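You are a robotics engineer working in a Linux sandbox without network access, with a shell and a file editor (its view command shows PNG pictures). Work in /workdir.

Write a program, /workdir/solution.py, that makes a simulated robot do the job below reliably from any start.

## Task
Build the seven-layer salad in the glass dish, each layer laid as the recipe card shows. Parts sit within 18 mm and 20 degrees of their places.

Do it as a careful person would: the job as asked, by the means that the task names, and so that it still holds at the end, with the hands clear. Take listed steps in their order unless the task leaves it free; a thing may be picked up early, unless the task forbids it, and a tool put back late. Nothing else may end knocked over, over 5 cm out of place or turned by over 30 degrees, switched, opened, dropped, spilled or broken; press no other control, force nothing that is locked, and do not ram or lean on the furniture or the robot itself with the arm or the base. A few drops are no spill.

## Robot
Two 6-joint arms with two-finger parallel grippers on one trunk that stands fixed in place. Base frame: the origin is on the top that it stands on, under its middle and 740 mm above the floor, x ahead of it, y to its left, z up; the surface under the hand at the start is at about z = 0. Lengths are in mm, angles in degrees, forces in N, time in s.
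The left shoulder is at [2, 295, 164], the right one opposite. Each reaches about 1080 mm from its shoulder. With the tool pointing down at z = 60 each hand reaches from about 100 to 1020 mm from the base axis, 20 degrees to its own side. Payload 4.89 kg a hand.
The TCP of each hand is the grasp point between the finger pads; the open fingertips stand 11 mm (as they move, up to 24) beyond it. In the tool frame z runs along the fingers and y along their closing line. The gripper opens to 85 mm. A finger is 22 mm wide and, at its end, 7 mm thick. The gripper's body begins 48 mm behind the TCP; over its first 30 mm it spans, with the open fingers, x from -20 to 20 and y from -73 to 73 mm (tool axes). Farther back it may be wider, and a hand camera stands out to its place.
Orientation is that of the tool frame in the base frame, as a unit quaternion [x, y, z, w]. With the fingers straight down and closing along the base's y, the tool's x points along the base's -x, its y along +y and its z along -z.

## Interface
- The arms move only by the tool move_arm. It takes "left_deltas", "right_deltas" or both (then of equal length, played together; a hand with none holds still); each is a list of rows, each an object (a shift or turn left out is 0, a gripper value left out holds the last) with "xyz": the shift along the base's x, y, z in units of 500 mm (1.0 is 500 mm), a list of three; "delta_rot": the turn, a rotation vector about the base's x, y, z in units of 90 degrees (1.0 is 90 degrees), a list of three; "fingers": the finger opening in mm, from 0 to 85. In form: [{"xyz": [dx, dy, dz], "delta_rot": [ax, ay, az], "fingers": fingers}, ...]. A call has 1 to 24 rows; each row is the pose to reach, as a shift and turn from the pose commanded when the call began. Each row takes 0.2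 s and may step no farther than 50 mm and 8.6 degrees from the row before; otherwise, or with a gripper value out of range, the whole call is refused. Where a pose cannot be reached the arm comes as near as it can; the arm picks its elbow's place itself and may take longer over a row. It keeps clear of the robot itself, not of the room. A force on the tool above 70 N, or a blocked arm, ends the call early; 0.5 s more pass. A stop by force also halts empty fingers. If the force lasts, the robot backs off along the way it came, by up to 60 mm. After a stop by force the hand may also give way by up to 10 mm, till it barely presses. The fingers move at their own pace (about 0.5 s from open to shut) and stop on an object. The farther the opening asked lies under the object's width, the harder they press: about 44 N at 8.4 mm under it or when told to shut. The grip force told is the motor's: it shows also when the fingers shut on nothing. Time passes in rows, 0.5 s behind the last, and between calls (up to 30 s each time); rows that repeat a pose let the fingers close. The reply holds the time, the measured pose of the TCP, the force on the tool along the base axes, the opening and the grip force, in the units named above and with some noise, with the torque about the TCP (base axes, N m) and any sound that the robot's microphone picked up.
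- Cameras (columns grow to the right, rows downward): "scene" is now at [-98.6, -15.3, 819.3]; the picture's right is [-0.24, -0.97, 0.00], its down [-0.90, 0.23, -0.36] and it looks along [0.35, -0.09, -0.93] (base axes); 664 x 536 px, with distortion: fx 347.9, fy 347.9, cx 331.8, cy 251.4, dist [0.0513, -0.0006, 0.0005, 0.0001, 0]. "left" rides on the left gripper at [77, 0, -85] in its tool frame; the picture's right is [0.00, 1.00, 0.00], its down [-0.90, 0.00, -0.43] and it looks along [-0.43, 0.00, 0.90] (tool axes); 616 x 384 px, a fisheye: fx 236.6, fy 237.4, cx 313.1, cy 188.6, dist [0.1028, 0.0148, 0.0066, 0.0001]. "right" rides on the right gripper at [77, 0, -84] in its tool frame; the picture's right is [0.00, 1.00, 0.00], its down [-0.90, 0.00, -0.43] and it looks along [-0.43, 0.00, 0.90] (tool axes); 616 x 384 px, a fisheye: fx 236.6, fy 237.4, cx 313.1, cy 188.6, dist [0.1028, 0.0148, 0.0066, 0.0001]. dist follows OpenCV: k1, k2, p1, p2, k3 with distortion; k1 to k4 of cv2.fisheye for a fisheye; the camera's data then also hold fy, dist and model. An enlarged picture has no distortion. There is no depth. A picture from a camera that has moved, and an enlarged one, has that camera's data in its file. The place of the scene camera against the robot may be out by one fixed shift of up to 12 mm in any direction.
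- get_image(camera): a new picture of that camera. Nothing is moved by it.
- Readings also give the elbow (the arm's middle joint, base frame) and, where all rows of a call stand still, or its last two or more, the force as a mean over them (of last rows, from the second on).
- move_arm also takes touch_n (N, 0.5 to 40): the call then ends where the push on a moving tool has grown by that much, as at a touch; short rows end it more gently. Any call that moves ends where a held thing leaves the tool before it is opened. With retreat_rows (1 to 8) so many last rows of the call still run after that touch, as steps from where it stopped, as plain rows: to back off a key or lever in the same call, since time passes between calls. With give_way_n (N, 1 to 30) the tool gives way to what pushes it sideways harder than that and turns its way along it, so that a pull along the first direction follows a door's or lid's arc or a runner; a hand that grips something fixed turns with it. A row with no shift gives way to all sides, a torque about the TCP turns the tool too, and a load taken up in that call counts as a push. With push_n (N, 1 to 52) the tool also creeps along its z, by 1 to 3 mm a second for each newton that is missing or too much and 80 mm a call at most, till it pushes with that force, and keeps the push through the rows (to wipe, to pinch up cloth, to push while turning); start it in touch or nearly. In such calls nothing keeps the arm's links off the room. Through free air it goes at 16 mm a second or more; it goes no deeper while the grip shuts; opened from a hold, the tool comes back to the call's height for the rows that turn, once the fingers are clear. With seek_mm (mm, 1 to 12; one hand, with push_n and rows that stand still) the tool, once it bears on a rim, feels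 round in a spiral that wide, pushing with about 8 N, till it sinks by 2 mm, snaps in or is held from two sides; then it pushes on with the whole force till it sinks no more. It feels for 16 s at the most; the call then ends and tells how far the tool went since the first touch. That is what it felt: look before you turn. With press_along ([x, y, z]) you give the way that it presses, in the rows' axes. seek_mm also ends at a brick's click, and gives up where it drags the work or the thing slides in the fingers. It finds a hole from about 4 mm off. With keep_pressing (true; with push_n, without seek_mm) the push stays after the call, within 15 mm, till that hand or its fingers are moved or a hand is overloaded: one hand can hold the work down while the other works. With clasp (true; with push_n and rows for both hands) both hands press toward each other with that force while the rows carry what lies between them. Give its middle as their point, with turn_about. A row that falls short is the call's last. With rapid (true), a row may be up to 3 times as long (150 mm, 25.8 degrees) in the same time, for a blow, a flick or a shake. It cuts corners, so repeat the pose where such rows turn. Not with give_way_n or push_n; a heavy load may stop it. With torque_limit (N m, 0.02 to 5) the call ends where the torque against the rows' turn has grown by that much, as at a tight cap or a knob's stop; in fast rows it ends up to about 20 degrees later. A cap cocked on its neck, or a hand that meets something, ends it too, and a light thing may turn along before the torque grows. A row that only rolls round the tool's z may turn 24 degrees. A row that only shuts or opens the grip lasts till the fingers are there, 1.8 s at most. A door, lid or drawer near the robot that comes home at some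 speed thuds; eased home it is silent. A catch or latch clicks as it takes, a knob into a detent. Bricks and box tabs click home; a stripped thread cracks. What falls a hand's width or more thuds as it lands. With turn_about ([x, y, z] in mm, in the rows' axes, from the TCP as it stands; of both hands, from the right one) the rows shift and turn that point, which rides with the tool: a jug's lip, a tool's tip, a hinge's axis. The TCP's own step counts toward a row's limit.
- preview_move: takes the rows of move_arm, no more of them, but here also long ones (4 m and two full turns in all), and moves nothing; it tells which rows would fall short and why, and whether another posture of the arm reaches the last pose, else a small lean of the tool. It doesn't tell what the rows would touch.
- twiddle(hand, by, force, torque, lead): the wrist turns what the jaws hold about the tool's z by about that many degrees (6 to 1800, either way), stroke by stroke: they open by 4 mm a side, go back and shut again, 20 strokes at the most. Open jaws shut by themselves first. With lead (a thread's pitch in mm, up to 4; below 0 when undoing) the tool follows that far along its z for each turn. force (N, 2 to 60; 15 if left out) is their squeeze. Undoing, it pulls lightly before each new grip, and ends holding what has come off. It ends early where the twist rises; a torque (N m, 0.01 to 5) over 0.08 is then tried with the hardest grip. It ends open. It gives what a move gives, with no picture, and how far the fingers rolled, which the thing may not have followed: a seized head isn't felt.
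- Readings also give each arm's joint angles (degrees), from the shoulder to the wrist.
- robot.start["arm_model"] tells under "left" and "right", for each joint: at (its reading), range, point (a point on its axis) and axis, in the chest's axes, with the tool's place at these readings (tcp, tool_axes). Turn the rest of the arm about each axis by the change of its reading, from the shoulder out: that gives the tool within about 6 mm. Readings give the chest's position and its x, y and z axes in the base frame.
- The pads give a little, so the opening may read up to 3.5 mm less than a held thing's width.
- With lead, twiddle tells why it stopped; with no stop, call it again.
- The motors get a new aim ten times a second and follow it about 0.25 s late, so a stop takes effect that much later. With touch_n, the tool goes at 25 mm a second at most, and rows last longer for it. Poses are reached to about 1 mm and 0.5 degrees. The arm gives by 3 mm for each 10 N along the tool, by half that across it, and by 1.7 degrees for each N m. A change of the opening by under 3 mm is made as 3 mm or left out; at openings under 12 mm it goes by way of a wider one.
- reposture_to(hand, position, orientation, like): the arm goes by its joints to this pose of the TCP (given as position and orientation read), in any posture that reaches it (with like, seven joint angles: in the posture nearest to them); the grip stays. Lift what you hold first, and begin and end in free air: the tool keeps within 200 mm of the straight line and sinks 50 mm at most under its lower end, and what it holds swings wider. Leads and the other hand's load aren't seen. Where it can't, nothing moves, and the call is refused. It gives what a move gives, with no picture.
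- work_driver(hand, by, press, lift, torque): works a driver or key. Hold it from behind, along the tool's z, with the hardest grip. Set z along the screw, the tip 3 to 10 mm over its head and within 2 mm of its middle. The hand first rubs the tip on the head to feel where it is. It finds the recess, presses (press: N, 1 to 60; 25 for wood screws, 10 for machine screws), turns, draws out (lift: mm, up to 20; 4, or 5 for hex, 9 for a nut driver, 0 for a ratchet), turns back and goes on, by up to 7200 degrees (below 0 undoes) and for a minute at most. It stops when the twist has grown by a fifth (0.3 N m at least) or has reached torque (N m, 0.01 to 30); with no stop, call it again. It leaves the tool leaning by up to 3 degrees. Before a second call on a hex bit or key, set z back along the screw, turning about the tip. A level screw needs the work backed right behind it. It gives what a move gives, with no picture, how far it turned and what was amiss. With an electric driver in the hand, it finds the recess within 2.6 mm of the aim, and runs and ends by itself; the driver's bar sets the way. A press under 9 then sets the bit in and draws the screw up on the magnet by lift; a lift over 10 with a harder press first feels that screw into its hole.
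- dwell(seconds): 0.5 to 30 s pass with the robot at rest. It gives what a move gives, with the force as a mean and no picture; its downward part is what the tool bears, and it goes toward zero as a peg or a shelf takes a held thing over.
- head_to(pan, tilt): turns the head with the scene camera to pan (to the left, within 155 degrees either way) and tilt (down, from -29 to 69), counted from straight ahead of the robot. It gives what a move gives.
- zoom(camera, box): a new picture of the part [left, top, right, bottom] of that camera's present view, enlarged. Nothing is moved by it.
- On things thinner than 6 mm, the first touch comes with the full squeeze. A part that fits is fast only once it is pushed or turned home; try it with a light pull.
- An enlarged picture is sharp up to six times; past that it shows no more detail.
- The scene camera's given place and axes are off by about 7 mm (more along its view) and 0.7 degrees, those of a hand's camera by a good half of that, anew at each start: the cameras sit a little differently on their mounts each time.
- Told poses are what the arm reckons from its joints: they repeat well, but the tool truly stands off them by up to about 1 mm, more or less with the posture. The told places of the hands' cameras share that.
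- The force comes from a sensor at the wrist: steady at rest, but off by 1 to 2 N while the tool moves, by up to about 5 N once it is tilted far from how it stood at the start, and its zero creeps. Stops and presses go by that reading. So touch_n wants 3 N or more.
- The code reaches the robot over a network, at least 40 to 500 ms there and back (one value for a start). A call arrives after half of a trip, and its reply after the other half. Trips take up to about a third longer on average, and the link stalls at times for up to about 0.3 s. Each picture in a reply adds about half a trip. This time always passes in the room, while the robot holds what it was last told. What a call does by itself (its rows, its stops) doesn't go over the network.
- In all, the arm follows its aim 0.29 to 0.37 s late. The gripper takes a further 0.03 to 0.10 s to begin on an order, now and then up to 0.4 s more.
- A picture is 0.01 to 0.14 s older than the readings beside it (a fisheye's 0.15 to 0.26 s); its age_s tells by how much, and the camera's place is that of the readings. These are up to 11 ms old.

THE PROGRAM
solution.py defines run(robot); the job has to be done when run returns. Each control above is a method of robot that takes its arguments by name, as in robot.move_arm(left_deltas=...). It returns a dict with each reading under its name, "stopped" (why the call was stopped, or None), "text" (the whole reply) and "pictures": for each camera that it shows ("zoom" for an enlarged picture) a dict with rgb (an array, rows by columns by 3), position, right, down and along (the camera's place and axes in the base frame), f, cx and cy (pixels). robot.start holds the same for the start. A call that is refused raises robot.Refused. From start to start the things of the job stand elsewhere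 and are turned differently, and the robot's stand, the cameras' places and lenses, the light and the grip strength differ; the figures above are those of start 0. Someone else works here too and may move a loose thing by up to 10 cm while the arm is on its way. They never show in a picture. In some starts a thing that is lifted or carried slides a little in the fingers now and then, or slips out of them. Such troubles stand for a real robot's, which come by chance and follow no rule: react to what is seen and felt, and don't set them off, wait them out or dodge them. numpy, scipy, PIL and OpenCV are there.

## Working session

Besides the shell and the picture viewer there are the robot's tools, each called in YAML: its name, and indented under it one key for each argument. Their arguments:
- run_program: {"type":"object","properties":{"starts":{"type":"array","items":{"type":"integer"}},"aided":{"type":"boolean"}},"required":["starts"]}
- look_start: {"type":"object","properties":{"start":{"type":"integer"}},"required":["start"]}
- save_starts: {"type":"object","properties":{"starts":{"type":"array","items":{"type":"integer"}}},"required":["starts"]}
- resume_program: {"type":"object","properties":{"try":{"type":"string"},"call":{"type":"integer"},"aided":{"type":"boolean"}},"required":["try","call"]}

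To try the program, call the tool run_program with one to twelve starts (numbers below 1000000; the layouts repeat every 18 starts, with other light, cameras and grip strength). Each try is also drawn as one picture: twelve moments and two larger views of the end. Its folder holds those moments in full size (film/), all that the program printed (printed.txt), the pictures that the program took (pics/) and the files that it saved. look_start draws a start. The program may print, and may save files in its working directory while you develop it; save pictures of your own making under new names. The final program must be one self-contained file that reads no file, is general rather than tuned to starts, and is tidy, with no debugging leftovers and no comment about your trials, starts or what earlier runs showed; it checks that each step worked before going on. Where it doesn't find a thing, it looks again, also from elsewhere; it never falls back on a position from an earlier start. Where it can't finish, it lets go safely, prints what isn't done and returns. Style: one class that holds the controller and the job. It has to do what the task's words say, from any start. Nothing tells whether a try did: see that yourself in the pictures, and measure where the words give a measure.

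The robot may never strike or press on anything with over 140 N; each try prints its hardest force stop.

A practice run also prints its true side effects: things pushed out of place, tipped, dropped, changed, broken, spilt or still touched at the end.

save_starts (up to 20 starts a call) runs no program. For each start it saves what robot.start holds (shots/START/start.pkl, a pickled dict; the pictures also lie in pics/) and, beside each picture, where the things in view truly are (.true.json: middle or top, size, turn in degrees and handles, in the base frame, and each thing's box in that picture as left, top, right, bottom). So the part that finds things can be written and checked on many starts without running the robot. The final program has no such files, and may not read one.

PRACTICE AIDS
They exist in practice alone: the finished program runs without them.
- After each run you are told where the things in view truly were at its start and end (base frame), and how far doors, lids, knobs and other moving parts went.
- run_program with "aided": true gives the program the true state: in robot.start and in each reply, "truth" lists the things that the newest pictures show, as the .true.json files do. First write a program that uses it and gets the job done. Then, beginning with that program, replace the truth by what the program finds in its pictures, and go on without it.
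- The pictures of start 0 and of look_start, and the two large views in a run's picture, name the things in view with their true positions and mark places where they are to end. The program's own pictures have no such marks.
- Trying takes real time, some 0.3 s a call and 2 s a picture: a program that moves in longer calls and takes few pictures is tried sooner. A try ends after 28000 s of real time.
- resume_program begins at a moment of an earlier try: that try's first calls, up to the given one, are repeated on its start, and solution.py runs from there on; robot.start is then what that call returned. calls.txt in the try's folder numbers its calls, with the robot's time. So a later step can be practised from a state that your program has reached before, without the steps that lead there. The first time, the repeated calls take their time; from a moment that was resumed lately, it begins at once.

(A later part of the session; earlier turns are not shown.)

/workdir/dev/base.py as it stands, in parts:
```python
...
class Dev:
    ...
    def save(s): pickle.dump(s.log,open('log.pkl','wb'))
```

run_program:
  starts: [3114,3115,3116,3117,3118,3119,3120,3121,3122,3123,3124,3125]

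```text
start 3114: the program ran to its end; ended at 809 s after 518 calls; force stops 0; side effects: none; picture: runs/049_start3114/film.png
truly, at the start (base frame, mm): glass dish middle [295.0, -99.0, 40.0], turned 160.0 degrees; iceberg slab middle [421.0, 281.0, 22.0], turned -70.0 degrees; cauliflower slice middle [370.0, 51.0, 18.0], turned 67.0 degrees; cauliflower slice middle [271.0, 55.0, 18.0], turned -111.0 degrees; onion slice middle [422.0, -232.0, 17.0], turned 1.0 degrees; onion slice middle [261.0, -249.0, 17.0], turned 60.0 degrees; celery stick middle [315.0, 192.0, 18.0], turned -91.0 degrees; celery stick middle [274.0, 277.0, 18.0], turned -89.0 degrees; pea pod middle [401.0, -441.0, 18.0], turned 177.0 degrees; pea pod middle [236.0, -374.0, 18.0], turned -58.0 degrees; pea pod middle [244.0, -458.0, 18.0], turned -80.0 degrees; cheddar slice middle [416.0, -329.0, 16.0], turned 160.0 degrees; bacon rasher middle [323.0, -410.0, 16.0], turned -89.0 degrees; bacon rasher middle [167.0, 154.0, 12.0], turned -172.0 degrees; recipe card middle [587.0, -51.0, 133.0], turned -94.0 degrees; prep board middle [319.0, 168.0, 6.0], turned -90.0 degrees
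truly, at the end (base frame, mm): glass dish middle [295.0, -99.0, 40.0], turned 160.0 degrees; iceberg slab middle [295.0, -99.0, 16.0], turned -20.0 degrees; onion slice middle [329.0, -111.0, 42.0], turned -20.0 degrees; onion slice middle [262.0, -86.0, 42.0], turned 60.0 degrees; celery stick middle [288.0, -116.0, 53.0], turned -19.0 degrees; celery stick middle [302.0, -83.0, 53.0], turned -20.0 degrees; pea pod middle [256.0, -84.0, 64.0], turned -20.0 degrees; pea pod middle [334.0, -112.0, 64.0], turned -20.0 degrees; pea pod middle [296.0, -100.0, 64.0], turned -19.0 degrees; cheddar slice middle [296.0, -99.0, 74.0], turned 160.0 degrees; bacon rasher middle [301.0, -82.0, 82.0], turned -19.0 degrees; bacon rasher middle [290.0, -116.0, 82.0], turned 161.0 degrees
Setback: the celery slipped out.

start 3115: the program ran to its end; ended at 590 s after 470 calls; force stops 0; side effects: none; picture: runs/049_start3115/film.png
truly, at the start (base frame, mm): glass dish middle [230.0, 125.0, 40.0], turned -29.0 degrees; iceberg slab middle [405.0, 488.0, 21.0], turned 85.0 degrees; cauliflower slice middle [368.0, 291.0, 18.0], turned -98.0 degrees; cauliflower slice middle [304.0, 387.0, 18.0], turned 90.0 degrees; onion slice middle [395.0, -123.0, 17.0], turned -36.0 degrees; onion slice middle [264.0, -47.0, 17.0], turned -106.0 degrees; celery stick middle [306.0, 507.0, 18.0], turned -84.0 degrees; celery stick middle [242.0, 453.0, 18.0], turned -84.0 degrees; pea pod middle [299.0, -116.0, 18.0], turned -73.0 degrees; pea pod middle [243.0, -146.0, 18.0], turned -179.0 degrees; pea pod middle [245.0, -248.0, 18.0], turned -80.0 degrees; cheddar slice middle [359.0, -227.0, 16.0], turned -171.0 degrees; bacon rasher middle [318.0, -303.0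, 12.0], turned 172.0 degrees; bacon rasher middle [162.0, 287.0, 13.0], turned 5.0 degrees; recipe card middle [569.0, 130.0, 133.0], turned -96.0 degrees; prep board middle [318.0, -154.0, 6.0], turned -90.0 degrees
truly, at the end (base frame, mm): glass dish middle [230.0, 125.0, 40.0], turned -29.0 degrees; iceberg slab middle [230.0, 125.0, 16.0], turned 149.0 degrees; cauliflower slice middle [200.0, 143.0, 32.0], turned -31.0 degrees; cauliflower slice middle [263.0, 106.0, 32.0], turned -30.0 degrees; celery stick middle [222.0, 110.0, 53.0], turned -30.0 degrees; celery stick middle [238.0, 141.0, 53.0], turned -30.0 degrees; pea pod middle [192.0, 144.0, 64.0], turned -30.0 degrees; pea pod middle [266.0, 103.0, 64.0], turned -29.0 degrees; pea pod middle [230.0, 124.0, 64.0], turned -30.0 degrees; cheddar slice middle [230.0, 129.0, 74.0], turned 150.0 degrees; bacon rasher middle [222.0, 109.0, 82.0], turned 151.0 degrees; bacon rasher middle [238.0, 141.0, 82.0], turned -30.0 degrees
Setback: the lettuce is no longer where it was seen.

start 3116: the program ran to its end; ended at 646 s after 457 calls; force stops 0; side effects: none; picture: runs/049_start3116/film.png
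truly, at the start (base frame, mm): glass dish middle [342.0, 22.0, 40.0], turned -177.0 degrees; iceberg slab middle [431.0, 341.0, 22.0], turned 51.0 degrees; cauliflower slice middle [383.0, 153.0, 18.0], turned -34.0 degrees; cauliflower slice middle [246.0, 135.0, 18.0], turned 13.0 degrees; onion slice middle [402.0, -127.0, 17.0], turned -160.0 degrees; onion slice middle [309.0, -136.0, 17.0], turned -21.0 degrees; celery stick middle [324.0, 314.0, 18.0], turned -90.0 degrees; celery stick middle [269.0, 306.0, 18.0], turned -88.0 degrees; pea pod middle [238.0, -250.0, 18.0], turned -92.0 degrees; pea pod middle [242.0, -304.0, 18.0], turned -84.0 degrees; pea pod middle [246.0, -358.0, 18.0], turned -76.0 degrees; cheddar slice middle [432.0, -281.0, 15.0], turned -76.0 degrees; bacon rasher middle [332.0, -403.0, 15.0], turned -87.0 degrees; bacon rasher middle [101.0, 133.0, 4.0], turned -149.0 degrees; recipe card middle [587.0, -10.0, 133.0], turned -90.0 degrees; prep board middle [312.0, -259.0, 6.0], turned -86.0 degrees
truly, at the end (base frame, mm): glass dish middle [342.0, 22.0, 40.0], turned -177.0 degrees; iceberg slab middle [342.0, 23.0, 16.0], turned 3.0 degrees; cauliflower slice middle [308.0, 21.0, 32.0], turned 2.0 degrees; cauliflower slice middle [377.0, 24.0, 32.0], turned 3.0 degrees; onion slice middle [377.0, 25.0, 42.0], turned -157.0 degrees; onion slice middle [305.0, 20.0, 42.0], turned -18.0 degrees; celery stick middle [345.0, 5.0, 53.0], turned -177.0 degrees; celery stick middle [342.0, 40.0, 53.0], turned -177.0 degrees; pea pod middle [300.0, 19.0, 64.0], turned 3.0 degrees; pea pod middle [384.0, 24.0, 64.0], turned 4.0 degrees; pea pod middle [342.0, 22.0, 64.0], turned 3.0 degrees; cheddar slice middle [344.0, 20.0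, 74.0], turned 3.0 degrees; bacon rasher middle [341.0, 39.0, 82.0], turned -177.0 degrees; bacon rasher middle [344.0, 4.0, 82.0], turned -177.0 degrees

start 3117: the program ran to its end; ended at 668 s after 456 calls; force stops 0; side effects: none; picture: runs/049_start3117/film.png
truly, at the start (base frame, mm): glass dish middle [289.0, 5.0, 40.0], turned -90.0 degrees; iceberg slab middle [437.0, 331.0, 22.0], turned -32.0 degrees; cauliflower slice middle [384.0, 150.0, 18.0], turned 159.0 degrees; cauliflower slice middle [289.0, 153.0, 18.0], turned -161.0 degrees; onion slice middle [441.0, -191.0, 14.0], turned -78.0 degrees; onion slice middle [330.0, -154.0, 17.0], turned 65.0 degrees; celery stick middle [328.0, 318.0, 18.0], turned -91.0 degrees; celery stick middle [273.0, 312.0, 18.0], turned -89.0 degrees; pea pod middle [226.0, -389.0, 18.0], turned 71.0 degrees; pea pod middle [245.0, -297.0, 18.0], turned -89.0 degrees; pea pod middle [270.0, -219.0, 18.0], turned -3.0 degrees; cheddar slice middle [437.0, -322.0, 15.0], turned -112.0 degrees; bacon rasher middle [324.0, -304.0, 16.0], turned -90.0 degrees; bacon rasher middle [89.0, 158.0, 4.0], turned 105.0 degrees; recipe card middle [593.0, -11.0, 133.0], turned -92.0 degrees; prep board middle [319.0, 270.0, 6.0], turned -90.0 degrees
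truly, at the end (base frame, mm): glass dish middle [289.0, 5.0, 40.0], turned -90.0 degrees; iceberg slab middle [289.0, 6.0, 16.0], turned -91.0 degrees; cauliflower slice middle [289.0, 39.0, 32.0], turned -91.0 degrees; cauliflower slice middle [290.0, -31.0, 32.0], turned -89.0 degrees; onion slice middle [289.0, -31.0, 42.0], turned -77.0 degrees; onion slice middle [289.0, 41.0, 42.0], turned 106.0 degrees; celery stick middle [272.0, 5.0, 53.0], turned -90.0 degrees; celery stick middle [309.0, 3.0, 53.0], turned -90.0 degrees; pea pod middle [289.0, 4.0, 64.0], turned -90.0 degrees; pea pod middle [288.0, -38.0, 64.0], turned -90.0 degrees; pea pod middle [290.0, 47.0, 64.0], turned -89.0 degrees; cheddar slice middle [292.0, 3.0, 74.0], turned -90.0 degrees; bacon rasher middle [308.0, 3.0, 82.0], turned -90.0 degrees; bacon rasher middle [271.0, 5.0, 82.0], turned 91.0 degrees

start 3118: the program ran to its end; ended at 699 s after 489 calls; force stops 0; side effects: none; picture: runs/049_start3118/film.png
truly, at the start (base frame, mm): glass dish middle [174.0, -84.0, 40.0], turned 1.0 degrees; iceberg slab middle [355.0, 306.0, 21.0], turned 147.0 degrees; cauliflower slice middle [313.0, 80.0, 18.0], turned 156.0 degrees; cauliflower slice middle [198.0, 82.0, 18.0], turned -52.0 degrees; onion slice middle [373.0, -252.0, 17.0], turned -122.0 degrees; onion slice middle [247.0, -214.0, 13.0], turned -18.0 degrees; celery stick middle [253.0, 235.0, 18.0], turned -81.0 degrees; celery stick middle [200.0, 220.0, 18.0], turned -79.0 degrees; pea pod middle [191.0, -349.0, 18.0], turned -97.0 degrees; pea pod middle [218.0, -429.0, 18.0], turned 20.0 degrees; pea pod middle [238.0, -504.0, 18.0], turned 63.0 degrees; cheddar slice middle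 [352.0, -377.0, 16.0], turned -118.0 degrees; bacon rasher middle [269.0, -410.0, 16.0], turned -90.0 degrees; bacon rasher middle [76.0, 209.0, 4.0], turned 110.0 degrees; recipe card middle [537.0, -70.0, 133.0], turned -86.0 degrees
truly, at the end (base frame, mm): glass dish middle [174.0, -85.0, 40.0], turned 1.0 degrees; iceberg slab middle [174.0, -85.0, 16.0], turned -179.0 degrees; cauliflower slice middle [140.0, -86.0, 32.0], turned -1.0 degrees; onion slice middle [136.0, -85.0, 42.0], turned 23.0 degrees; celery stick middle [174.0, -102.0, 53.0], turned 1.0 degrees; celery stick middle [174.0, -67.0, 53.0], turned 1.0 degrees; pea pod middle [130.0, -83.0, 64.0], turned 1.0 degrees; pea pod middle [217.0, -83.0, 64.0], turned 1.0 degrees; pea pod middle [174.0, -89.0, 64.0], turned 1.0 degrees; cheddar slice middle [174.0, -85.0, 74.0], turned -179.0 degrees; bacon rasher middle [176.0, -66.0, 82.0], turned -179.0 degrees; bacon rasher middle [176.0, -103.0, 82.0], turned -179.0 degrees

start 3119: the program ran to its end; ended at 658 s after 453 calls; force stops 0; side effects: none; picture: runs/049_start3119/film.png
truly, at the start (base frame, mm): glass dish middle [292.0, -61.0, 40.0], turned 15.0 degrees; iceberg slab middle [439.0, 307.0, 22.0], turned 82.0 degrees; cauliflower slice middle [429.0, 73.0, 18.0], turned 50.0 degrees; cauliflower slice middle [241.0, 93.0, 18.0], turned -104.0 degrees; onion slice middle [402.0, -239.0, 17.0], turned -67.0 degrees; onion slice middle [265.0, -278.0, 17.0], turned 141.0 degrees; celery stick middle [351.0, 118.0, 18.0], turned -94.0 degrees; celery stick middle [266.0, 229.0, 18.0], turned 75.0 degrees; pea pod middle [256.0, -345.0, 18.0], turned -102.0 degrees; pea pod middle [416.0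, -378.0, 18.0], turned 15.0 degrees; pea pod middle [262.0, -483.0, 18.0], turned -8.0 degrees; cheddar slice middle [419.0, -491.0, 16.0], turned 145.0 degrees; bacon rasher middle [329.0, -412.0, 16.0], turned -95.0 degrees; bacon rasher middle [49.0, 250.0, 4.0], turned -52.0 degrees; recipe card middle [594.0, -39.0, 133.0], turned -92.0 degrees; prep board middle [327.0, 184.0, 6.0], turned -91.0 degrees
truly, at the end (base frame, mm): glass dish middle [292.0, -61.0, 40.0], turned 15.0 degrees; iceberg slab middle [291.0, -61.0, 16.0], turned 15.0 degrees; cauliflower slice middle [327.0, -51.0, 32.0], turned 14.0 degrees; cauliflower slice middle [258.0, -70.0, 32.0], turned 14.0 degrees; onion slice middle [326.0, -52.0, 42.0], turned -52.0 degrees; onion slice middle [257.0, -71.0, 42.0], turned 156.0 degrees; celery stick middle [295.0, -80.0, 53.0], turned -164.0 degrees; celery stick middle [284.0, -44.0, 53.0], turned 15.0 degrees; pea pod middle [333.0, -50.0, 64.0], turned 16.0 degrees; pea pod middle [252.0, -73.0, 64.0], turned 15.0 degrees; pea pod middle [292.0, -62.0, 64.0], turned 16.0 degrees; cheddar slice middle [289.0, -60.0, 74.0], turned -165.0 degrees; bacon rasher middle [288.0, -45.0, 82.0], turned -164.0 degrees; bacon rasher middle [296.0, -80.0, 82.0], turned 16.0 degrees

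start 3120: the program ran to its end; ended at 593 s after 459 calls; force stops 0; side effects: none; picture: runs/049_start3120/film.png
truly, at the start (base frame, mm): glass dish middle [234.0, -50.0, 40.0], turned -97.0 degrees; iceberg slab middle [353.0, 335.0, 22.0], turned -99.0 degrees; cauliflower slice middle [348.0, 200.0, 18.0], turned 170.0 degrees; cauliflower slice middle [202.0, 158.0, 18.0], turned -133.0 degrees; onion slice middle [374.0, -225.0, 17.0], turned 128.0 degrees; onion slice middle [177.0, -251.0, 17.0], turned -56.0 degrees; celery stick middle [283.0, 288.0, 18.0], turned -99.0 degrees; celery stick middle [189.0, 296.0, 18.0], turned -133.0 degrees; pea pod middle [373.0, -295.0, 18.0], turned -96.0 degrees; pea pod middle [198.0, -351.0, 18.0], turned -87.0 degrees; pea pod middle [243.0, -450.0, 18.0], turned 82.0 degrees; cheddar slice middle [373.0, -410.0, 16.0], turned 78.0 degrees; bacon rasher middle [287.0, -272.0, 16.0], turned 88.0 degrees; bacon rasher middle [80.0, 142.0, 10.0], turned -171.0 degrees; recipe card middle [539.0, -17.0, 133.0], turned -90.0 degrees
truly, at the end (base frame, mm): glass dish middle [234.0, -50.0, 40.0], turned -97.0 degrees; iceberg slab middle [235.0, -50.0, 16.0], turned -98.0 degrees; cauliflower slice middle [239.0, -16.0, 32.0], turned -98.0 degrees; cauliflower slice middle [231.0, -87.0, 32.0], turned -98.0 degrees; onion slice middle [230.0, -85.0, 42.0], turned 122.0 degrees; onion slice middle [238.0, -14.0, 42.0], turned -63.0 degrees; celery stick middle [252.0, -52.0, 53.0], turned -97.0 degrees; celery stick middle [217.0, -47.0, 53.0], turned -97.0 degrees; pea pod middle [239.0, -8.0, 64.0], turned -97.0 degrees; pea pod middle [232.0, -90.0, 64.0], turned -97.0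 degrees; pea pod middle [234.0, -50.0, 64.0], turned -97.0 degrees; cheddar slice middle [234.0, -50.0, 74.0], turned 83.0 degrees; bacon rasher middle [252.0, -53.0, 82.0], turned 83.0 degrees; bacon rasher middle [216.0, -48.0, 82.0], turned -97.0 degrees

start 3121: the program ran to its end; ended at 572 s after 473 calls; force stops 0; side effects: none; picture: runs/049_start3121/film.png
truly, at the start (base frame, mm): glass dish middle [259.0, -26.0, 40.0], turned -10.0 degrees; iceberg slab middle [427.0, 229.0, 22.0], turned -67.0 degrees; cauliflower slice middle [414.0, 93.0, 18.0], turned 77.0 degrees; cauliflower slice middle [285.0, 136.0, 18.0], turned 10.0 degrees; onion slice middle [399.0, -187.0, 17.0], turned 141.0 degrees; onion slice middle [225.0, -207.0, 17.0], turned 97.0 degrees; celery stick middle [338.0, 257.0, 18.0], turned -91.0 degrees; celery stick middle [270.0, 333.0, 18.0], turned -107.0 degrees; pea pod middle [246.0, -296.0, 18.0], turned -96.0 degrees; pea pod middle [263.0, -347.0, 18.0], turned -76.0 degrees; pea pod middle [322.0, -231.0, 18.0], turned 179.0 degrees; cheddar slice middle [399.0, -355.0, 16.0], turned -91.0 degrees; bacon rasher middle [272.0, -460.0, 12.0], turned 7.0 degrees; bacon rasher middle [177.0, 287.0, 11.0], turned 45.0 degrees; recipe card middle [594.0, -45.0, 133.0], turned -90.0 degrees; prep board middle [319.0, -310.0, 6.0], turned -90.0 degrees
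truly, at the end (base frame, mm): glass dish middle [259.0, -26.0, 40.0], turned -10.0 degrees; iceberg slab middle [258.0, -26.0, 16.0], turned -11.0 degrees; cauliflower slice middle [295.0, -32.0, 32.0], turned -11.0 degrees; cauliflower slice middle [223.0, -20.0, 32.0], turned -11.0 degrees; onion slice middle [223.0, -20.0, 42.0], turned 87.0 degrees; celery stick middle [255.0, -44.0, 53.0], turned -10.0 degrees; celery stick middle [260.0, -8.0, 53.0], turned 170.0 degrees; pea pod middle [300.0, -33.0, 64.0], turned -10.0 degrees; pea pod middle [259.0, -26.0, 64.0], turned -10.0 degrees; pea pod middle [218.0, -19.0, 64.0], turned -10.0 degrees; cheddar slice middle [260.0, -26.0, 74.0], turned -10.0 degrees; bacon rasher middle [262.0, -8.0, 82.0], turned -10.0 degrees; bacon rasher middle [256.0, -44.0, 82.0], turned -10.0 degrees

start 3122: the program ran to its end; ended at 606 s after 470 calls; force stops 0; side effects: none; picture: runs/049_start3122/film.png
truly, at the start (base frame, mm): glass dish middle [261.0, 15.0, 40.0], turned -160.0 degrees; iceberg slab middle [409.0, 354.0, 22.0], turned -108.0 degrees; cauliflower slice middle [421.0, 138.0, 18.0], turned 78.0 degrees; cauliflower slice middle [264.0, 154.0, 18.0], turned -97.0 degrees; onion slice middle [425.0, -132.0, 17.0], turned 32.0 degrees; onion slice middle [272.0, -112.0, 14.0], turned 93.0 degrees; celery stick middle [328.0, 318.0, 18.0], turned -91.0 degrees; celery stick middle [272.0, 419.0, 17.0], turned -80.0 degrees; pea pod middle [327.0, -196.0, 18.0], turned 55.0 degrees; pea pod middle [246.0, -300.0, 18.0], turned -88.0 degrees; pea pod middle [237.0, -369.0, 18.0], turned 111.0 degrees; cheddar slice middle [436.0, -323.0, 16.0], turned 28.0 degrees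; bacon rasher middle [325.0, -305.0, 16.0], turned -89.0 degrees; bacon rasher middle [131.0, 202.0, 4.0], turned -150.0 degrees; recipe card middle [590.0, 39.0, 133.0], turned -93.0 degrees; prep board middle [319.0, -260.0, 6.0], turned -90.0 degrees
truly, at the end (base frame, mm): glass dish middle [261.0, 15.0, 40.0], turned -160.0 degrees; iceberg slab middle [261.0, 15.0, 16.0], turned -159.0 degrees; cauliflower slice middle [295.0, 27.0, 32.0], turned 20.0 degrees; cauliflower slice middle [228.0, 2.0, 32.0], turned 19.0 degrees; onion slice middle [294.0, 28.0, 42.0], turned 51.0 degrees; onion slice middle [227.0, 2.0, 42.0], turned 84.0 degrees; celery stick middle [267.0, -2.0, 53.0], turned -160.0 degrees; celery stick middle [256.0, 32.0, 53.0], turned -160.0 degrees; pea pod middle [222.0, 1.0, 64.0], turned 20.0 degrees; pea pod middle [302.0, 29.0, 64.0], turned 20.0 degrees; pea pod middle [261.0, 15.0, 64.0], turned 20.0 degrees; cheddar slice middle [261.0, 16.0, 74.0], turned 20.0 degrees; bacon rasher middle [254.0, 32.0, 82.0], turned -159.0 degrees; bacon rasher middle [267.0, -1.0, 82.0], turned -159.0 degrees

start 3123: the program ran to its end; ended at 858 s after 509 calls; force stops 0; side effects: none; picture: runs/049_start3123/film.png
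truly, at the start (base frame, mm): glass dish middle [200.0, 17.0, 40.0], turned -3.0 degrees; iceberg slab middle [386.0, 435.0, 22.0], turned 21.0 degrees; cauliflower slice middle [339.0, 280.0, 18.0], turned -114.0 degrees; cauliflower slice middle [395.0, 178.0, 15.0], turned -9.0 degrees; onion slice middle [305.0, -114.0, 17.0], turned 22.0 degrees; onion slice middle [211.0, -115.0, 17.0], turned 123.0 degrees; celery stick middle [278.0, 368.0, 18.0], turned -91.0 degrees; celery stick middle [223.0, 362.0, 18.0], turned -89.0 degrees; pea pod middle [199.0, -223.0, 18.0], turned -91.0 degrees; pea pod middle [203.0, -277.0, 18.0], turned -83.0 degrees; pea pod middle [212.0, -351.0, 18.0], turned 34.0 degrees; cheddar slice middle [387.0, -341.0, 16.0], turned 35.0 degrees; bacon rasher middle [282.0, -276.0, 16.0], turned -84.0 degrees; bacon rasher middle [5.0, 193.0, 4.0], turned -103.0 degrees; recipe card middle [558.0, 99.0, 133.0], turned -90.0 degrees; prep board middle [273.0, -232.0, 6.0], turned -85.0 degrees
truly, at the end (base frame, mm): glass dish middle [200.0, 17.0, 40.0], turned -3.0 degrees; iceberg slab middle [201.0, 17.0, 16.0], turned -4.0 degrees; cauliflower slice middle [166.0, 20.0, 32.0], turned -5.0 degrees; cauliflower slice middle [236.0, 15.0, 32.0], turned -6.0 degrees; onion slice middle [165.0, 19.0, 42.0], turned 159.0 degrees; celery stick middle [201.0, 35.0, 53.0], turned -3.0 degrees; celery stick middle [199.0, -1.0, 53.0], turned -3.0 degrees; pea pod middle [158.0, 18.0, 64.0], turned -3.0 degrees; pea pod middle [242.0, 15.0, 64.0], turned -3.0 degrees; pea pod middle [199.0, 20.0, 64.0], turned -3.0 degrees; cheddar slice middle [200.0, 17.0, 74.0], turned -3.0 degrees; bacon rasher middle [199.0, -1.0, 82.0],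 turned -4.0 degrees; bacon rasher middle [201.0, 35.0, 82.0], turned 177.0 degrees
Setback: the fingers missed the bacon.
Setback: the bacon is not held as planned.

start 3124: the program ran to its end; ended at 560 s after 473 calls; force stops 0; side effects: none; picture: runs/049_start3124/film.png
truly, at the start (base frame, mm): glass dish middle [293.0, 21.0, 40.0], turned -92.0 degrees; iceberg slab middle [428.0, 328.0, 22.0], turned 175.0 degrees; cauliflower slice middle [386.0, 178.0, 18.0], turned -70.0 degrees; cauliflower slice middle [303.0, 184.0, 18.0], turned -86.0 degrees; onion slice middle [347.0, -177.0, 17.0], turned -4.0 degrees; onion slice middle [398.0, -256.0, 17.0], turned 23.0 degrees; celery stick middle [328.0, 318.0, 18.0], turned -91.0 degrees; celery stick middle [273.0, 312.0, 18.0], turned -89.0 degrees; pea pod middle [276.0, -187.0, 18.0], turned 5.0 degrees; pea pod middle [239.0, -295.0, 18.0], turned -87.0 degrees; pea pod middle [263.0, -363.0, 18.0], turned 173.0 degrees; cheddar slice middle [399.0, -395.0, 16.0], turned -67.0 degrees; bacon rasher middle [318.0, -299.0, 16.0], turned -88.0 degrees; bacon rasher middle [164.0, 134.0, 4.0], turned -100.0 degrees; recipe card middle [549.0, -62.0, 133.0], turned -89.0 degrees; prep board middle [319.0, 270.0, 6.0], turned -90.0 degrees
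truly, at the end (base frame, mm): glass dish middle [293.0, 21.0, 40.0], turned -92.0 degrees; iceberg slab middle [294.0, 21.0, 16.0], turned 87.0 degrees; cauliflower slice middle [292.0, -15.0, 32.0], turned -94.0 degrees; cauliflower slice middle [296.0, 56.0, 32.0], turned -94.0 degrees; onion slice middle [295.0, 58.0, 42.0], turned -7.0 degrees; onion slice middle [291.0, -14.0, 42.0], turned 20.0 degrees; celery stick middle [276.0, 23.0, 53.0], turned -93.0 degrees; celery stick middle [311.0, 20.0, 53.0], turned -92.0 degrees; pea pod middle [295.0, 64.0, 64.0], turned -92.0 degrees; pea pod middle [290.0, -20.0, 64.0], turned -93.0 degrees; pea pod middle [294.0, 22.0, 64.0], turned -93.0 degrees; cheddar slice middle [292.0, 20.0, 74.0], turned -93.0 degrees; bacon rasher middle [312.0, 21.0, 82.0], turned -93.0 degrees; bacon rasher middle [274.0, 23.0, 82.0], turned -93.0 degrees
Setback: the cauliflower is no longer where it was seen.

start 3125: the program ran to its end; ended at 722 s after 455 calls; force stops 0; side effects: none; picture: runs/049_start3125/film.png
truly, at the start (base frame, mm): glass dish middle [251.0, -81.0, 40.0], turned -26.0 degrees; iceberg slab middle [438.0, 242.0, 22.0], turned -28.0 degrees; cauliflower slice middle [402.0, 107.0, 18.0], turned -20.0 degrees; cauliflower slice middle [267.0, 78.0, 18.0], turned -125.0 degrees; onion slice middle [366.0, -250.0, 17.0], turned -46.0 degrees; onion slice middle [227.0, -253.0, 17.0], turned 58.0 degrees; celery stick middle [328.0, 218.0, 18.0], turned -91.0 degrees; celery stick middle [235.0, 225.0, 18.0], turned -61.0 degrees; pea pod middle [244.0, -323.0, 18.0], turned -98.0 degrees; pea pod middle [328.0, -479.0, 18.0], turned 108.0 degrees; pea pod middle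 [253.0, -375.0, 18.0], turned -126.0 degrees; cheddar slice middle [396.0, -387.0, 16.0], turned -93.0 degrees; bacon rasher middle [322.0, -385.0, 16.0], turned -91.0 degrees; bacon rasher middle [146.0, 239.0, 4.0], turned -106.0 degrees; recipe card middle [595.0, -50.0, 133.0], turned -91.0 degrees; prep board middle [319.0, 170.0, 6.0], turned -90.0 degrees
truly, at the end (base frame, mm): glass dish middle [251.0, -81.0, 40.0], turned -26.0 degrees; iceberg slab middle [252.0, -81.0, 16.0], turned -26.0 degrees; cauliflower slice middle [284.0, -97.0, 32.0], turned -27.0 degrees; cauliflower slice middle [219.0, -65.0, 32.0], turned -27.0 degrees; onion slice middle [284.0, -97.0, 42.0], turned -72.0 degrees; onion slice middle [218.0, -65.0, 42.0], turned 31.0 degrees; celery stick middle [243.0, -97.0, 53.0], turned -26.0 degrees; celery stick middle [261.0, -65.0, 53.0], turned -26.0 degrees; pea pod middle [289.0, -100.0, 64.0], turned -26.0 degrees; pea pod middle [215.0, -62.0, 64.0], turned -26.0 degrees; pea pod middle [251.0, -81.0, 64.0], turned -26.0 degrees; cheddar slice middle [254.0, -80.0, 74.0], turned -26.0 degrees; bacon rasher middle [260.0, -65.0, 82.0], turned -25.0 degrees; bacon rasher middle [245.0, -98.0, 82.0], turned -26.0 degrees
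```

```bash
cd /workdir/dev; python3 chk.py 049_start3114:295,-99,160 049_start3115:230,125,-29 049_start3118:174,-85,1 049_start3121:259,-26,-10 049_start3123:200,17,-3; cp ../tmp/a.png ../tmp/b.png
```

```text
(no output)
```

View /workdir/tmp/b.png

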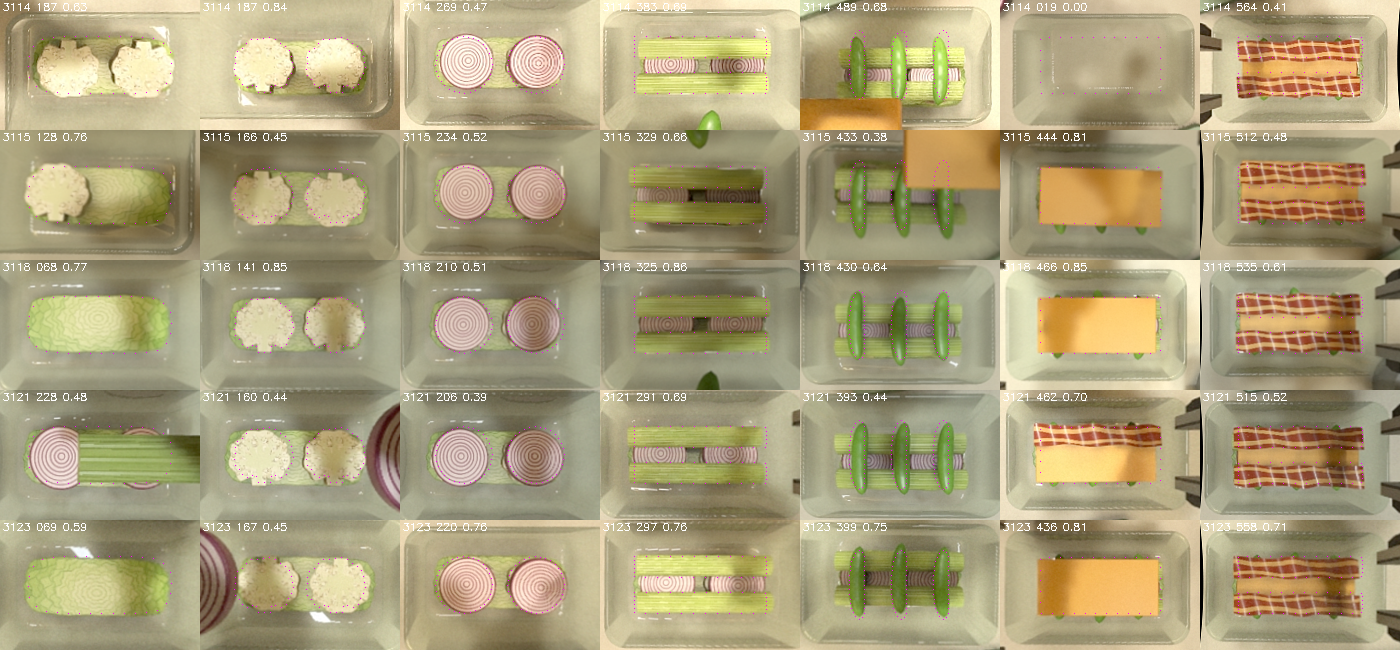

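run_program:
  starts: [3126,3127,3128,3129,3130,3131]

```text
start 3126: the program ran to its end; ended at 587 s after 464 calls; force stops 0; side effects: none; picture: runs/050_start3126/film.png
truly, at the start (base frame, mm): glass dish middle [251.0, -84.0, 40.0], turned 8.0 degrees; iceberg slab middle [431.0, 208.0, 22.0], turned 167.0 degrees; cauliflower slice middle [350.0, 75.0, 18.0], turned 86.0 degrees; cauliflower slice middle [255.0, 50.0, 18.0], turned 59.0 degrees; onion slice middle [432.0, -233.0, 17.0], turned 64.0 degrees; onion slice middle [300.0, -225.0, 17.0], turned -102.0 degrees; celery stick middle [320.0, 318.0, 17.0], turned 100.0 degrees; celery stick middle [273.0, 212.0, 18.0], turned -89.0 degrees; pea pod middle [246.0, -346.0, 18.0], turned -96.0 degrees; pea pod middle [246.0, -400.0, 18.0], turned -88.0 degrees; pea pod middle [322.0, -426.0, 18.0], turned 176.0 degrees; cheddar slice middle [442.0, -390.0, 15.0], turned -33.0 degrees; bacon rasher middle [337.0, -305.0, 16.0], turned -1.0 degrees; bacon rasher middle [91.0, 154.0, 4.0], turned 58.0 degrees; recipe card middle [586.0, -71.0, 133.0], turned -89.0 degrees; prep board middle [319.0, -360.0, 6.0], turned -90.0 degrees
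truly, at the end (base frame, mm): glass dish middle [251.0, -84.0, 40.0], turned 8.0 degrees; iceberg slab middle [251.0, -84.0, 16.0], turned -172.0 degrees; cauliflower slice middle [288.0, -79.0, 32.0], turned 7.0 degrees; onion slice middle [286.0, -80.0, 42.0], turned 73.0 degrees; onion slice middle [215.0, -89.0, 42.0], turned -94.0 degrees; celery stick middle [253.0, -103.0, 53.0], turned 8.0 degrees; celery stick middle [247.0, -69.0, 53.0], turned -172.0 degrees; pea pod middle [292.0, -80.0, 64.0], turned 8.0 degrees; pea pod middle [251.0, -87.0, 64.0], turned 8.0 degrees; pea pod middle [208.0, -89.0, 64.0], turned 8.0 degrees; cheddar slice middle [250.0, -83.0, 74.0], turned 8.0 degrees; bacon rasher middle [248.0, -67.0, 82.0], turned 8.0 degrees; bacon rasher middle [253.0, -103.0, 82.0], turned 8.0 degrees
Setback: the celery is no longer where it was seen.

start 3127: the program ran to its end; ended at 592 s after 462 calls; force stops 0; side effects: none; picture: runs/050_start3127/film.png
truly, at the start (base frame, mm): glass dish middle [346.0, -66.0, 40.0], turned -88.0 degrees; iceberg slab middle [415.0, 313.0, 22.0], turned 9.0 degrees; cauliflower slice middle [404.0, 116.0, 18.0], turned 74.0 degrees; cauliflower slice middle [285.0, 125.0, 18.0], turned 9.0 degrees; onion slice middle [405.0, -234.0, 17.0], turned 174.0 degrees; onion slice middle [225.0, -276.0, 17.0], turned -21.0 degrees; celery stick middle [318.0, 242.0, 18.0], turned -85.0 degrees; celery stick middle [264.0, 231.0, 18.0], turned -83.0 degrees; pea pod middle [259.0, -367.0, 18.0], turned 38.0 degrees; pea pod middle [281.0, -523.0, 6.0], turned -85.0 degrees; pea pod middle [367.0, -499.0, 18.0], turned -97.0 degrees; cheddar slice middle [437.0, -389.0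, 16.0], turned -129.0 degrees; bacon rasher middle [325.0, -405.0, 16.0], turned -89.0 degrees; bacon rasher middle [170.0, 304.0, 13.0], turned -153.0 degrees; recipe card middle [565.0, -85.0, 133.0], turned -93.0 degrees; prep board middle [319.0, -360.0, 6.0], turned -90.0 degrees
truly, at the end (base frame, mm): glass dish middle [346.0, -66.0, 40.0], turned -88.0 degrees; iceberg slab middle [346.0, -67.0, 16.0], turned 92.0 degrees; cauliflower slice middle [346.0, -103.0, 32.0], turned -89.0 degrees; cauliflower slice middle [345.0, -31.0, 32.0], turned -88.0 degrees; onion slice middle [346.0, -103.0, 42.0], turned 176.0 degrees; onion slice middle [345.0, -31.0, 42.0], turned -19.0 degrees; celery stick middle [327.0, -67.0, 53.0], turned -88.0 degrees; celery stick middle [364.0, -66.0, 53.0], turned -88.0 degrees; pea pod middle [347.0, -108.0, 64.0], turned -89.0 degrees; pea pod middle [345.0, -66.0, 64.0], turned -88.0 degrees; pea pod middle [345.0, -24.0, 64.0], turned -89.0 degrees; cheddar slice middle [343.0, -68.0, 74.0], turned -88.0 degrees; bacon rasher middle [328.0, -67.0, 82.0], turned -88.0 degrees; bacon rasher middle [364.0, -66.0, 82.0], turned -88.0 degrees

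start 3128: the program ran to its end; ended at 681 s after 493 calls; force stops 0; side effects: none; picture: runs/050_start3128/film.png
truly, at the start (base frame, mm): glass dish middle [237.0, -38.0, 40.0], turned -86.0 degrees; iceberg slab middle [392.0, 275.0, 21.0], turned 26.0 degrees; cauliflower slice middle [335.0, 128.0, 18.0], turned -70.0 degrees; cauliflower slice middle [241.0, 135.0, 18.0], turned 48.0 degrees; onion slice middle [339.0, -187.0, 17.0], turned -163.0 degrees; onion slice middle [175.0, -216.0, 17.0], turned -177.0 degrees; celery stick middle [183.0, 304.0, 18.0], turned 91.0 degrees; celery stick middle [223.0, 262.0, 18.0], turned -89.0 degrees; pea pod middle [181.0, -284.0, 18.0], turned -75.0 degrees; pea pod middle [196.0, -350.0, 18.0], turned -88.0 degrees; pea pod middle [226.0, -432.0, 18.0], turned -167.0 degrees; cheddar slice middle [352.0, -313.0, 16.0], turned 72.0 degrees; bacon rasher middle [275.0, -355.0, 16.0], turned -89.0 degrees; bacon rasher middle [-33.0, 135.0, 4.0], turned 118.0 degrees; recipe card middle [519.0, -58.0, 133.0], turned -90.0 degrees; prep board middle [269.0, 220.0, 6.0], turned -90.0 degrees
truly, at the end (base frame, mm): glass dish middle [237.0, -38.0, 40.0], turned -86.0 degrees; iceberg slab middle [236.0, -39.0, 16.0], turned 94.0 degrees; cauliflower slice middle [234.0, -2.0, 32.0], turned -86.0 degrees; cauliflower slice middle [239.0, -75.0, 32.0], turned -87.0 degrees; celery stick middle [256.0, -38.0, 53.0], turned 94.0 degrees; celery stick middle [220.0, -40.0, 53.0], turned -86.0 degrees; pea pod middle [233.0, 4.0, 64.0], turned -86.0 degrees; pea pod middle [241.0, -78.0, 64.0], turned -86.0 degrees; cheddar slice middle [237.0, -38.0, 74.0], turned -86.0 degrees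; bacon rasher middle [255.0, -37.0, 82.0], turned -85.0 degrees; bacon rasher middle [219.0, -40.0, 82.0], turned 94.0 degrees
Setback: stopped in row 8 (right hand): the held thing left the tool; the commanded pose is now the measured one.

start 3129: the program ran to its end; ended at 659 s after 480 calls; force stops 0; side effects: none; picture: runs/050_start3129/film.png
truly, at the start (base frame, mm): glass dish middle [260.0, -48.0, 40.0], turned 0.0 degrees; iceberg slab middle [388.0, 312.0, 21.0], turned -12.0 degrees; cauliflower slice middle [301.0, 83.0, 18.0], turned 48.0 degrees; cauliflower slice middle [391.0, 192.0, 15.0], turned -129.0 degrees; onion slice middle [338.0, -193.0, 17.0], turned -116.0 degrees; onion slice middle [245.0, -239.0, 17.0], turned 9.0 degrees; celery stick middle [230.0, 348.0, 6.0], turned 1.0 degrees; celery stick middle [219.0, 233.0, 18.0], turned -89.0 degrees; pea pod middle [202.0, -310.0, 18.0], turned -90.0 degrees; pea pod middle [208.0, -364.0, 18.0], turned -82.0 degrees; pea pod middle [204.0, -429.0, 18.0], turned -50.0 degrees; cheddar slice middle [361.0, -353.0, 16.0], turned -85.0 degrees; bacon rasher middle [292.0, -429.0, 16.0], turned 104.0 degrees; bacon rasher middle [124.0, 245.0, 12.0], turned -18.0 degrees; recipe card middle [547.0, -31.0, 133.0], turned -89.0 degrees; prep board middle [265.0, 191.0, 6.0], turned -90.0 degrees
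truly, at the end (base frame, mm): glass dish middle [260.0, -48.0, 40.0], turned 0.0 degrees; iceberg slab middle [260.0, -48.0, 16.0], turned 0.0 degrees; cauliflower slice middle [225.0, -48.0, 32.0], turned -1.0 degrees; cauliflower slice middle [297.0, -48.0, 32.0], turned -2.0 degrees; celery stick middle [260.0, -30.0, 53.0], turned 0.0 degrees; celery stick middle [260.0, -66.0, 53.0], turned 0.0 degrees; pea pod middle [218.0, -49.0, 64.0], turned 0.0 degrees; pea pod middle [300.0, -47.0, 64.0], turned 0.0 degrees; pea pod middle [259.0, -49.0, 64.0], turned 0.0 degrees; cheddar slice middle [260.0, -48.0, 74.0], turned 0.0 degrees; bacon rasher middle [259.0, -30.0, 82.0], turned 180.0 degrees; bacon rasher middle [259.0, -66.0, 82.0], turned 0.0 degrees

start 3130: the program ran to its end; ended at 623 s after 516 calls; force stops 0; side effects: none; picture: runs/050_start3130/film.png
truly, at the start (base frame, mm): glass dish middle [236.0, -106.0, 40.0], turned -88.0 degrees; iceberg slab middle [401.0, 215.0, 22.0], turned -89.0 degrees; cauliflower slice middle [376.0, 45.0, 18.0], turned -169.0 degrees; cauliflower slice middle [267.0, 78.0, 18.0], turned -125.0 degrees; onion slice middle [356.0, -236.0, 17.0], turned 88.0 degrees; onion slice middle [275.0, -276.0, 17.0], turned 56.0 degrees; celery stick middle [328.0, 218.0, 18.0], turned -91.0 degrees; celery stick middle [273.0, 212.0, 18.0], turned -89.0 degrees; pea pod middle [260.0, -343.0, 18.0], turned 102.0 degrees; pea pod middle [323.0, -527.0, 6.0], turned 83.0 degrees; pea pod middle [226.0, -474.0, 18.0], turned 83.0 degrees; cheddar slice middle [441.0, -480.0, 15.0], turned 1.0 degrees; bacon rasher middle [325.0, -405.0, 16.0], turned -89.0 degrees; bacon rasher middle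 [120.0, 204.0, 4.0], turned 150.0 degrees; recipe card middle [566.0, -32.0, 133.0], turned -87.0 degrees; prep board middle [319.0, 170.0, 6.0], turned -90.0 degrees
truly, at the end (base frame, mm): glass dish middle [236.0, -106.0, 40.0], turned -88.0 degrees; iceberg slab middle [237.0, -106.0, 16.0], turned -89.0 degrees; cauliflower slice middle [238.0, -144.0, 32.0], turned -89.0 degrees; cauliflower slice middle [235.0, -71.0, 32.0], turned -90.0 degrees; onion slice middle [236.0, -70.0, 42.0], turned 89.0 degrees; onion slice middle [236.0, -142.0, 42.0], turned 57.0 degrees; celery stick middle [255.0, -107.0, 53.0], turned -88.0 degrees; celery stick middle [219.0, -107.0, 53.0], turned -88.0 degrees; pea pod middle [239.0, -148.0, 64.0], turned -89.0 degrees; pea pod middle [235.0, -64.0, 64.0], turned -88.0 degrees; pea pod middle [236.0, -106.0, 64.0], turned -88.0 degrees; cheddar slice middle [238.0, -104.0, 74.0], turned -88.0 degrees; bacon rasher middle [254.0, -105.0, 82.0], turned -88.0 degrees; bacon rasher middle [219.0, -106.0, 82.0], turned 92.0 degrees
Setback: the left arm fell short.
Setback: the pea pod cannot be brought to the dish.

start 3131: the program ran to its end; ended at 700 s after 674 calls; force stops 0; side effects: none; picture: runs/050_start3131/film.png
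truly, at the start (base frame, mm): glass dish middle [281.0, 115.0, 40.0], turned -90.0 degrees; iceberg slab middle [411.0, 480.0, 22.0], turned 64.0 degrees; cauliflower slice middle [354.0, 280.0, 18.0], turned -106.0 degrees; cauliflower slice middle [237.0, 289.0, 18.0], turned 164.0 degrees; onion slice middle [395.0, -91.0, 17.0], turned -95.0 degrees; onion slice middle [311.0, -97.0, 17.0], turned 63.0 degrees; celery stick middle [323.0, 418.0, 18.0], turned -88.0 degrees; celery stick middle [253.0, 409.0, 18.0], turned -91.0 degrees; pea pod middle [251.0, -157.0, 18.0], turned -101.0 degrees; pea pod middle [248.0, -297.0, 18.0], turned -37.0 degrees; pea pod middle [320.0, -15.0, 6.0], turned -94.0 degrees; cheddar slice middle [437.0, -236.0, 15.0], turned -13.0 degrees; bacon rasher middle [324.0, -223.0, 16.0], turned -94.0 degrees; bacon rasher middle [182.0, 474.0, 4.0], turned 94.0 degrees; recipe card middle [595.0, 89.0, 133.0], turned -90.0 degrees; prep board middle [317.0, 369.0, 6.0], turned -87.0 degrees
truly, at the end (base frame, mm): glass dish middle [281.0, 115.0, 40.0], turned -90.0 degrees; iceberg slab middle [280.0, 114.0, 16.0], turned 90.0 degrees; cauliflower slice middle [280.0, 150.0, 32.0], turned -91.0 degrees; cauliflower slice middle [281.0, 78.0, 32.0], turned -91.0 degrees; onion slice middle [280.0, 78.0, 42.0], turned -95.0 degrees; celery stick middle [262.0, 117.0, 53.0], turned -90.0 degrees; celery stick middle [297.0, 114.0, 53.0], turned -90.0 degrees; pea pod middle [280.0, 72.0, 64.0], turned -91.0 degrees; pea pod middle [282.0, 115.0, 64.0], turned -90.0 degrees; pea pod middle [280.0, 156.0, 64.0], turned -90.0 degrees; cheddar slice middle [279.0, 116.0, 74.0], turned 90.0 degrees; bacon rasher middle [261.0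, 115.0, 82.0], turned -91.0 degrees; bacon rasher middle [298.0, 114.0, 82.0], turned 90.0 degrees
Setback: the right hand has no free grip on the bacon.
```

```bash
cd /workdir/dev; python3 chk.py 050_start3126:251,-84,8 050_start3128:237,-38,-86 050_start3129:260,-48,0 050_start3131:281,115,-90; cd ..; python3 - <<'E'
from PIL import Image; import glob
a=Image.open('tmp/a.png'); fs=[sorted(glob.glob(r+'/film/*.png'))[-1] for r in sorted(glob.glob('runs/049_*')+glob.glob('runs/050_*'))]
M=Image.new('RGB',(1400,a.height+3*188)); M.paste(a,(0,0))
for i,f in enumerate(fs): M.paste(Image.open(f).convert('RGB').resize((233,188)),(233*(i%6),a.height+188*(i//6)))
M.save('tmp/b.png')
E
md5sum solution.py runs/049_start3114/solution.py runs/050_start3131/solution.py; cat runs/049_*/printed.txt runs/050_*/printed.txt | sort | uniq -c; grep -n '#' solution.py | cut -c1-170
```

```text
040d06d2e51ab336935d864b9f2b9fc5  solution.py
040d06d2e51ab336935d864b9f2b9fc5  runs/049_start3114/solution.py
040d06d2e51ab336935d864b9f2b9fc5  runs/050_start3131/solution.py
      1 Setback: stopped in row 8 (right hand): the held thing left the tool; the commanded pose is now the measured one.
      1 Setback: the bacon is not held as planned.
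      1 Setback: the cauliflower is no longer where it was seen.
      1 Setback: the celery is no longer where it was seen.
      1 Setback: the celery slipped out.
      1 Setback: the fingers missed the bacon.
      1 Setback: the left arm fell short.
      1 Setback: the lettuce is no longer where it was seen.
      1 Setback: the pea pod cannot be brought to the dish.
      1 Setback: the right hand has no free grip on the bacon.
18:# ------------------------------------------------------------------ geometry
112:# ------------------------------------------------------- things and the recipe
124:    stretch = np.array([1, 3 if length > 5 * width else 1])  # the ends of a slender thing count for more
166:# The layers from the bottom up, with the poses of their pieces in the dish's frame.
227:    weights = [(0, 0, 1), (3, 0, 1), (-3, 0, 1), (0, 3, 1), (0, -3, 1)]  # where its weight may bear
243:# ----------------------------------------------------------------- the robot
246:TOOL_AXES = np.diag([-1.0, 1.0, -1.0])  # the tool's axes in the hand's frame
247:CAMERA = np.array([-77.0, 0.0, 85.0])  # the camera's place in the hand's frame
333:# -------------------------------------------------------------------- vision
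335:SEEN = 0.35  # the share of its outline that must show for a thing to count as seen
567:# ------------------------------------------------------------------- the job
575:        self.hand = None  # the hand that is out over the table
576:        self.whites = {}  # the tones of the table in each camera
577:        self.mounts = {}  # how each hand camera sits off its told place
578:        self.calibrations = dict.fromkeys(SIDES, 0)  # how often that has been tried to find out
579:        self.scene_shift = at()  # what the scene camera's places lack
580:        self.dish = Record(kind=DISH, pose=at(280, 0, 40, -45))  # the middle of the search, till it is found
584:        self.laid = []  # the pieces that are in their places, in the dish's frame
585:        self.held = None  # the grip on the piece between the fingers, its pose in the hand's frame
586:        self.unchecked = None  # the piece that has left the fingers and has not been looked for yet
587:        self.stiffness = 5.0  # the grip's force for each mm that the fingers are kept from closing
588:        self.searches = 0  # how many there have been since a piece was last taken
590:    # ---- moving
660:        load = [shell(self.held.kind, self.held.pose - at(z=sag)) for sag in (0, 25) if self.held]  # it may hang askew
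710:    # ---- seeing
961:        shifts = (0, -10, 10) if kind is BACON else [0]  # its streaks look much like its ends
993:    # ---- taking and laying
1162:            self.set_fingers(aim + 4.8 if grip.kind is BACON else grip.opening)  # bacon is met slowly, from nearby
1239:        for least in (0.3, 0.2, 0.1):  # from within the dish, its rim may show but faintly
1302:    # ---- the order of things
```

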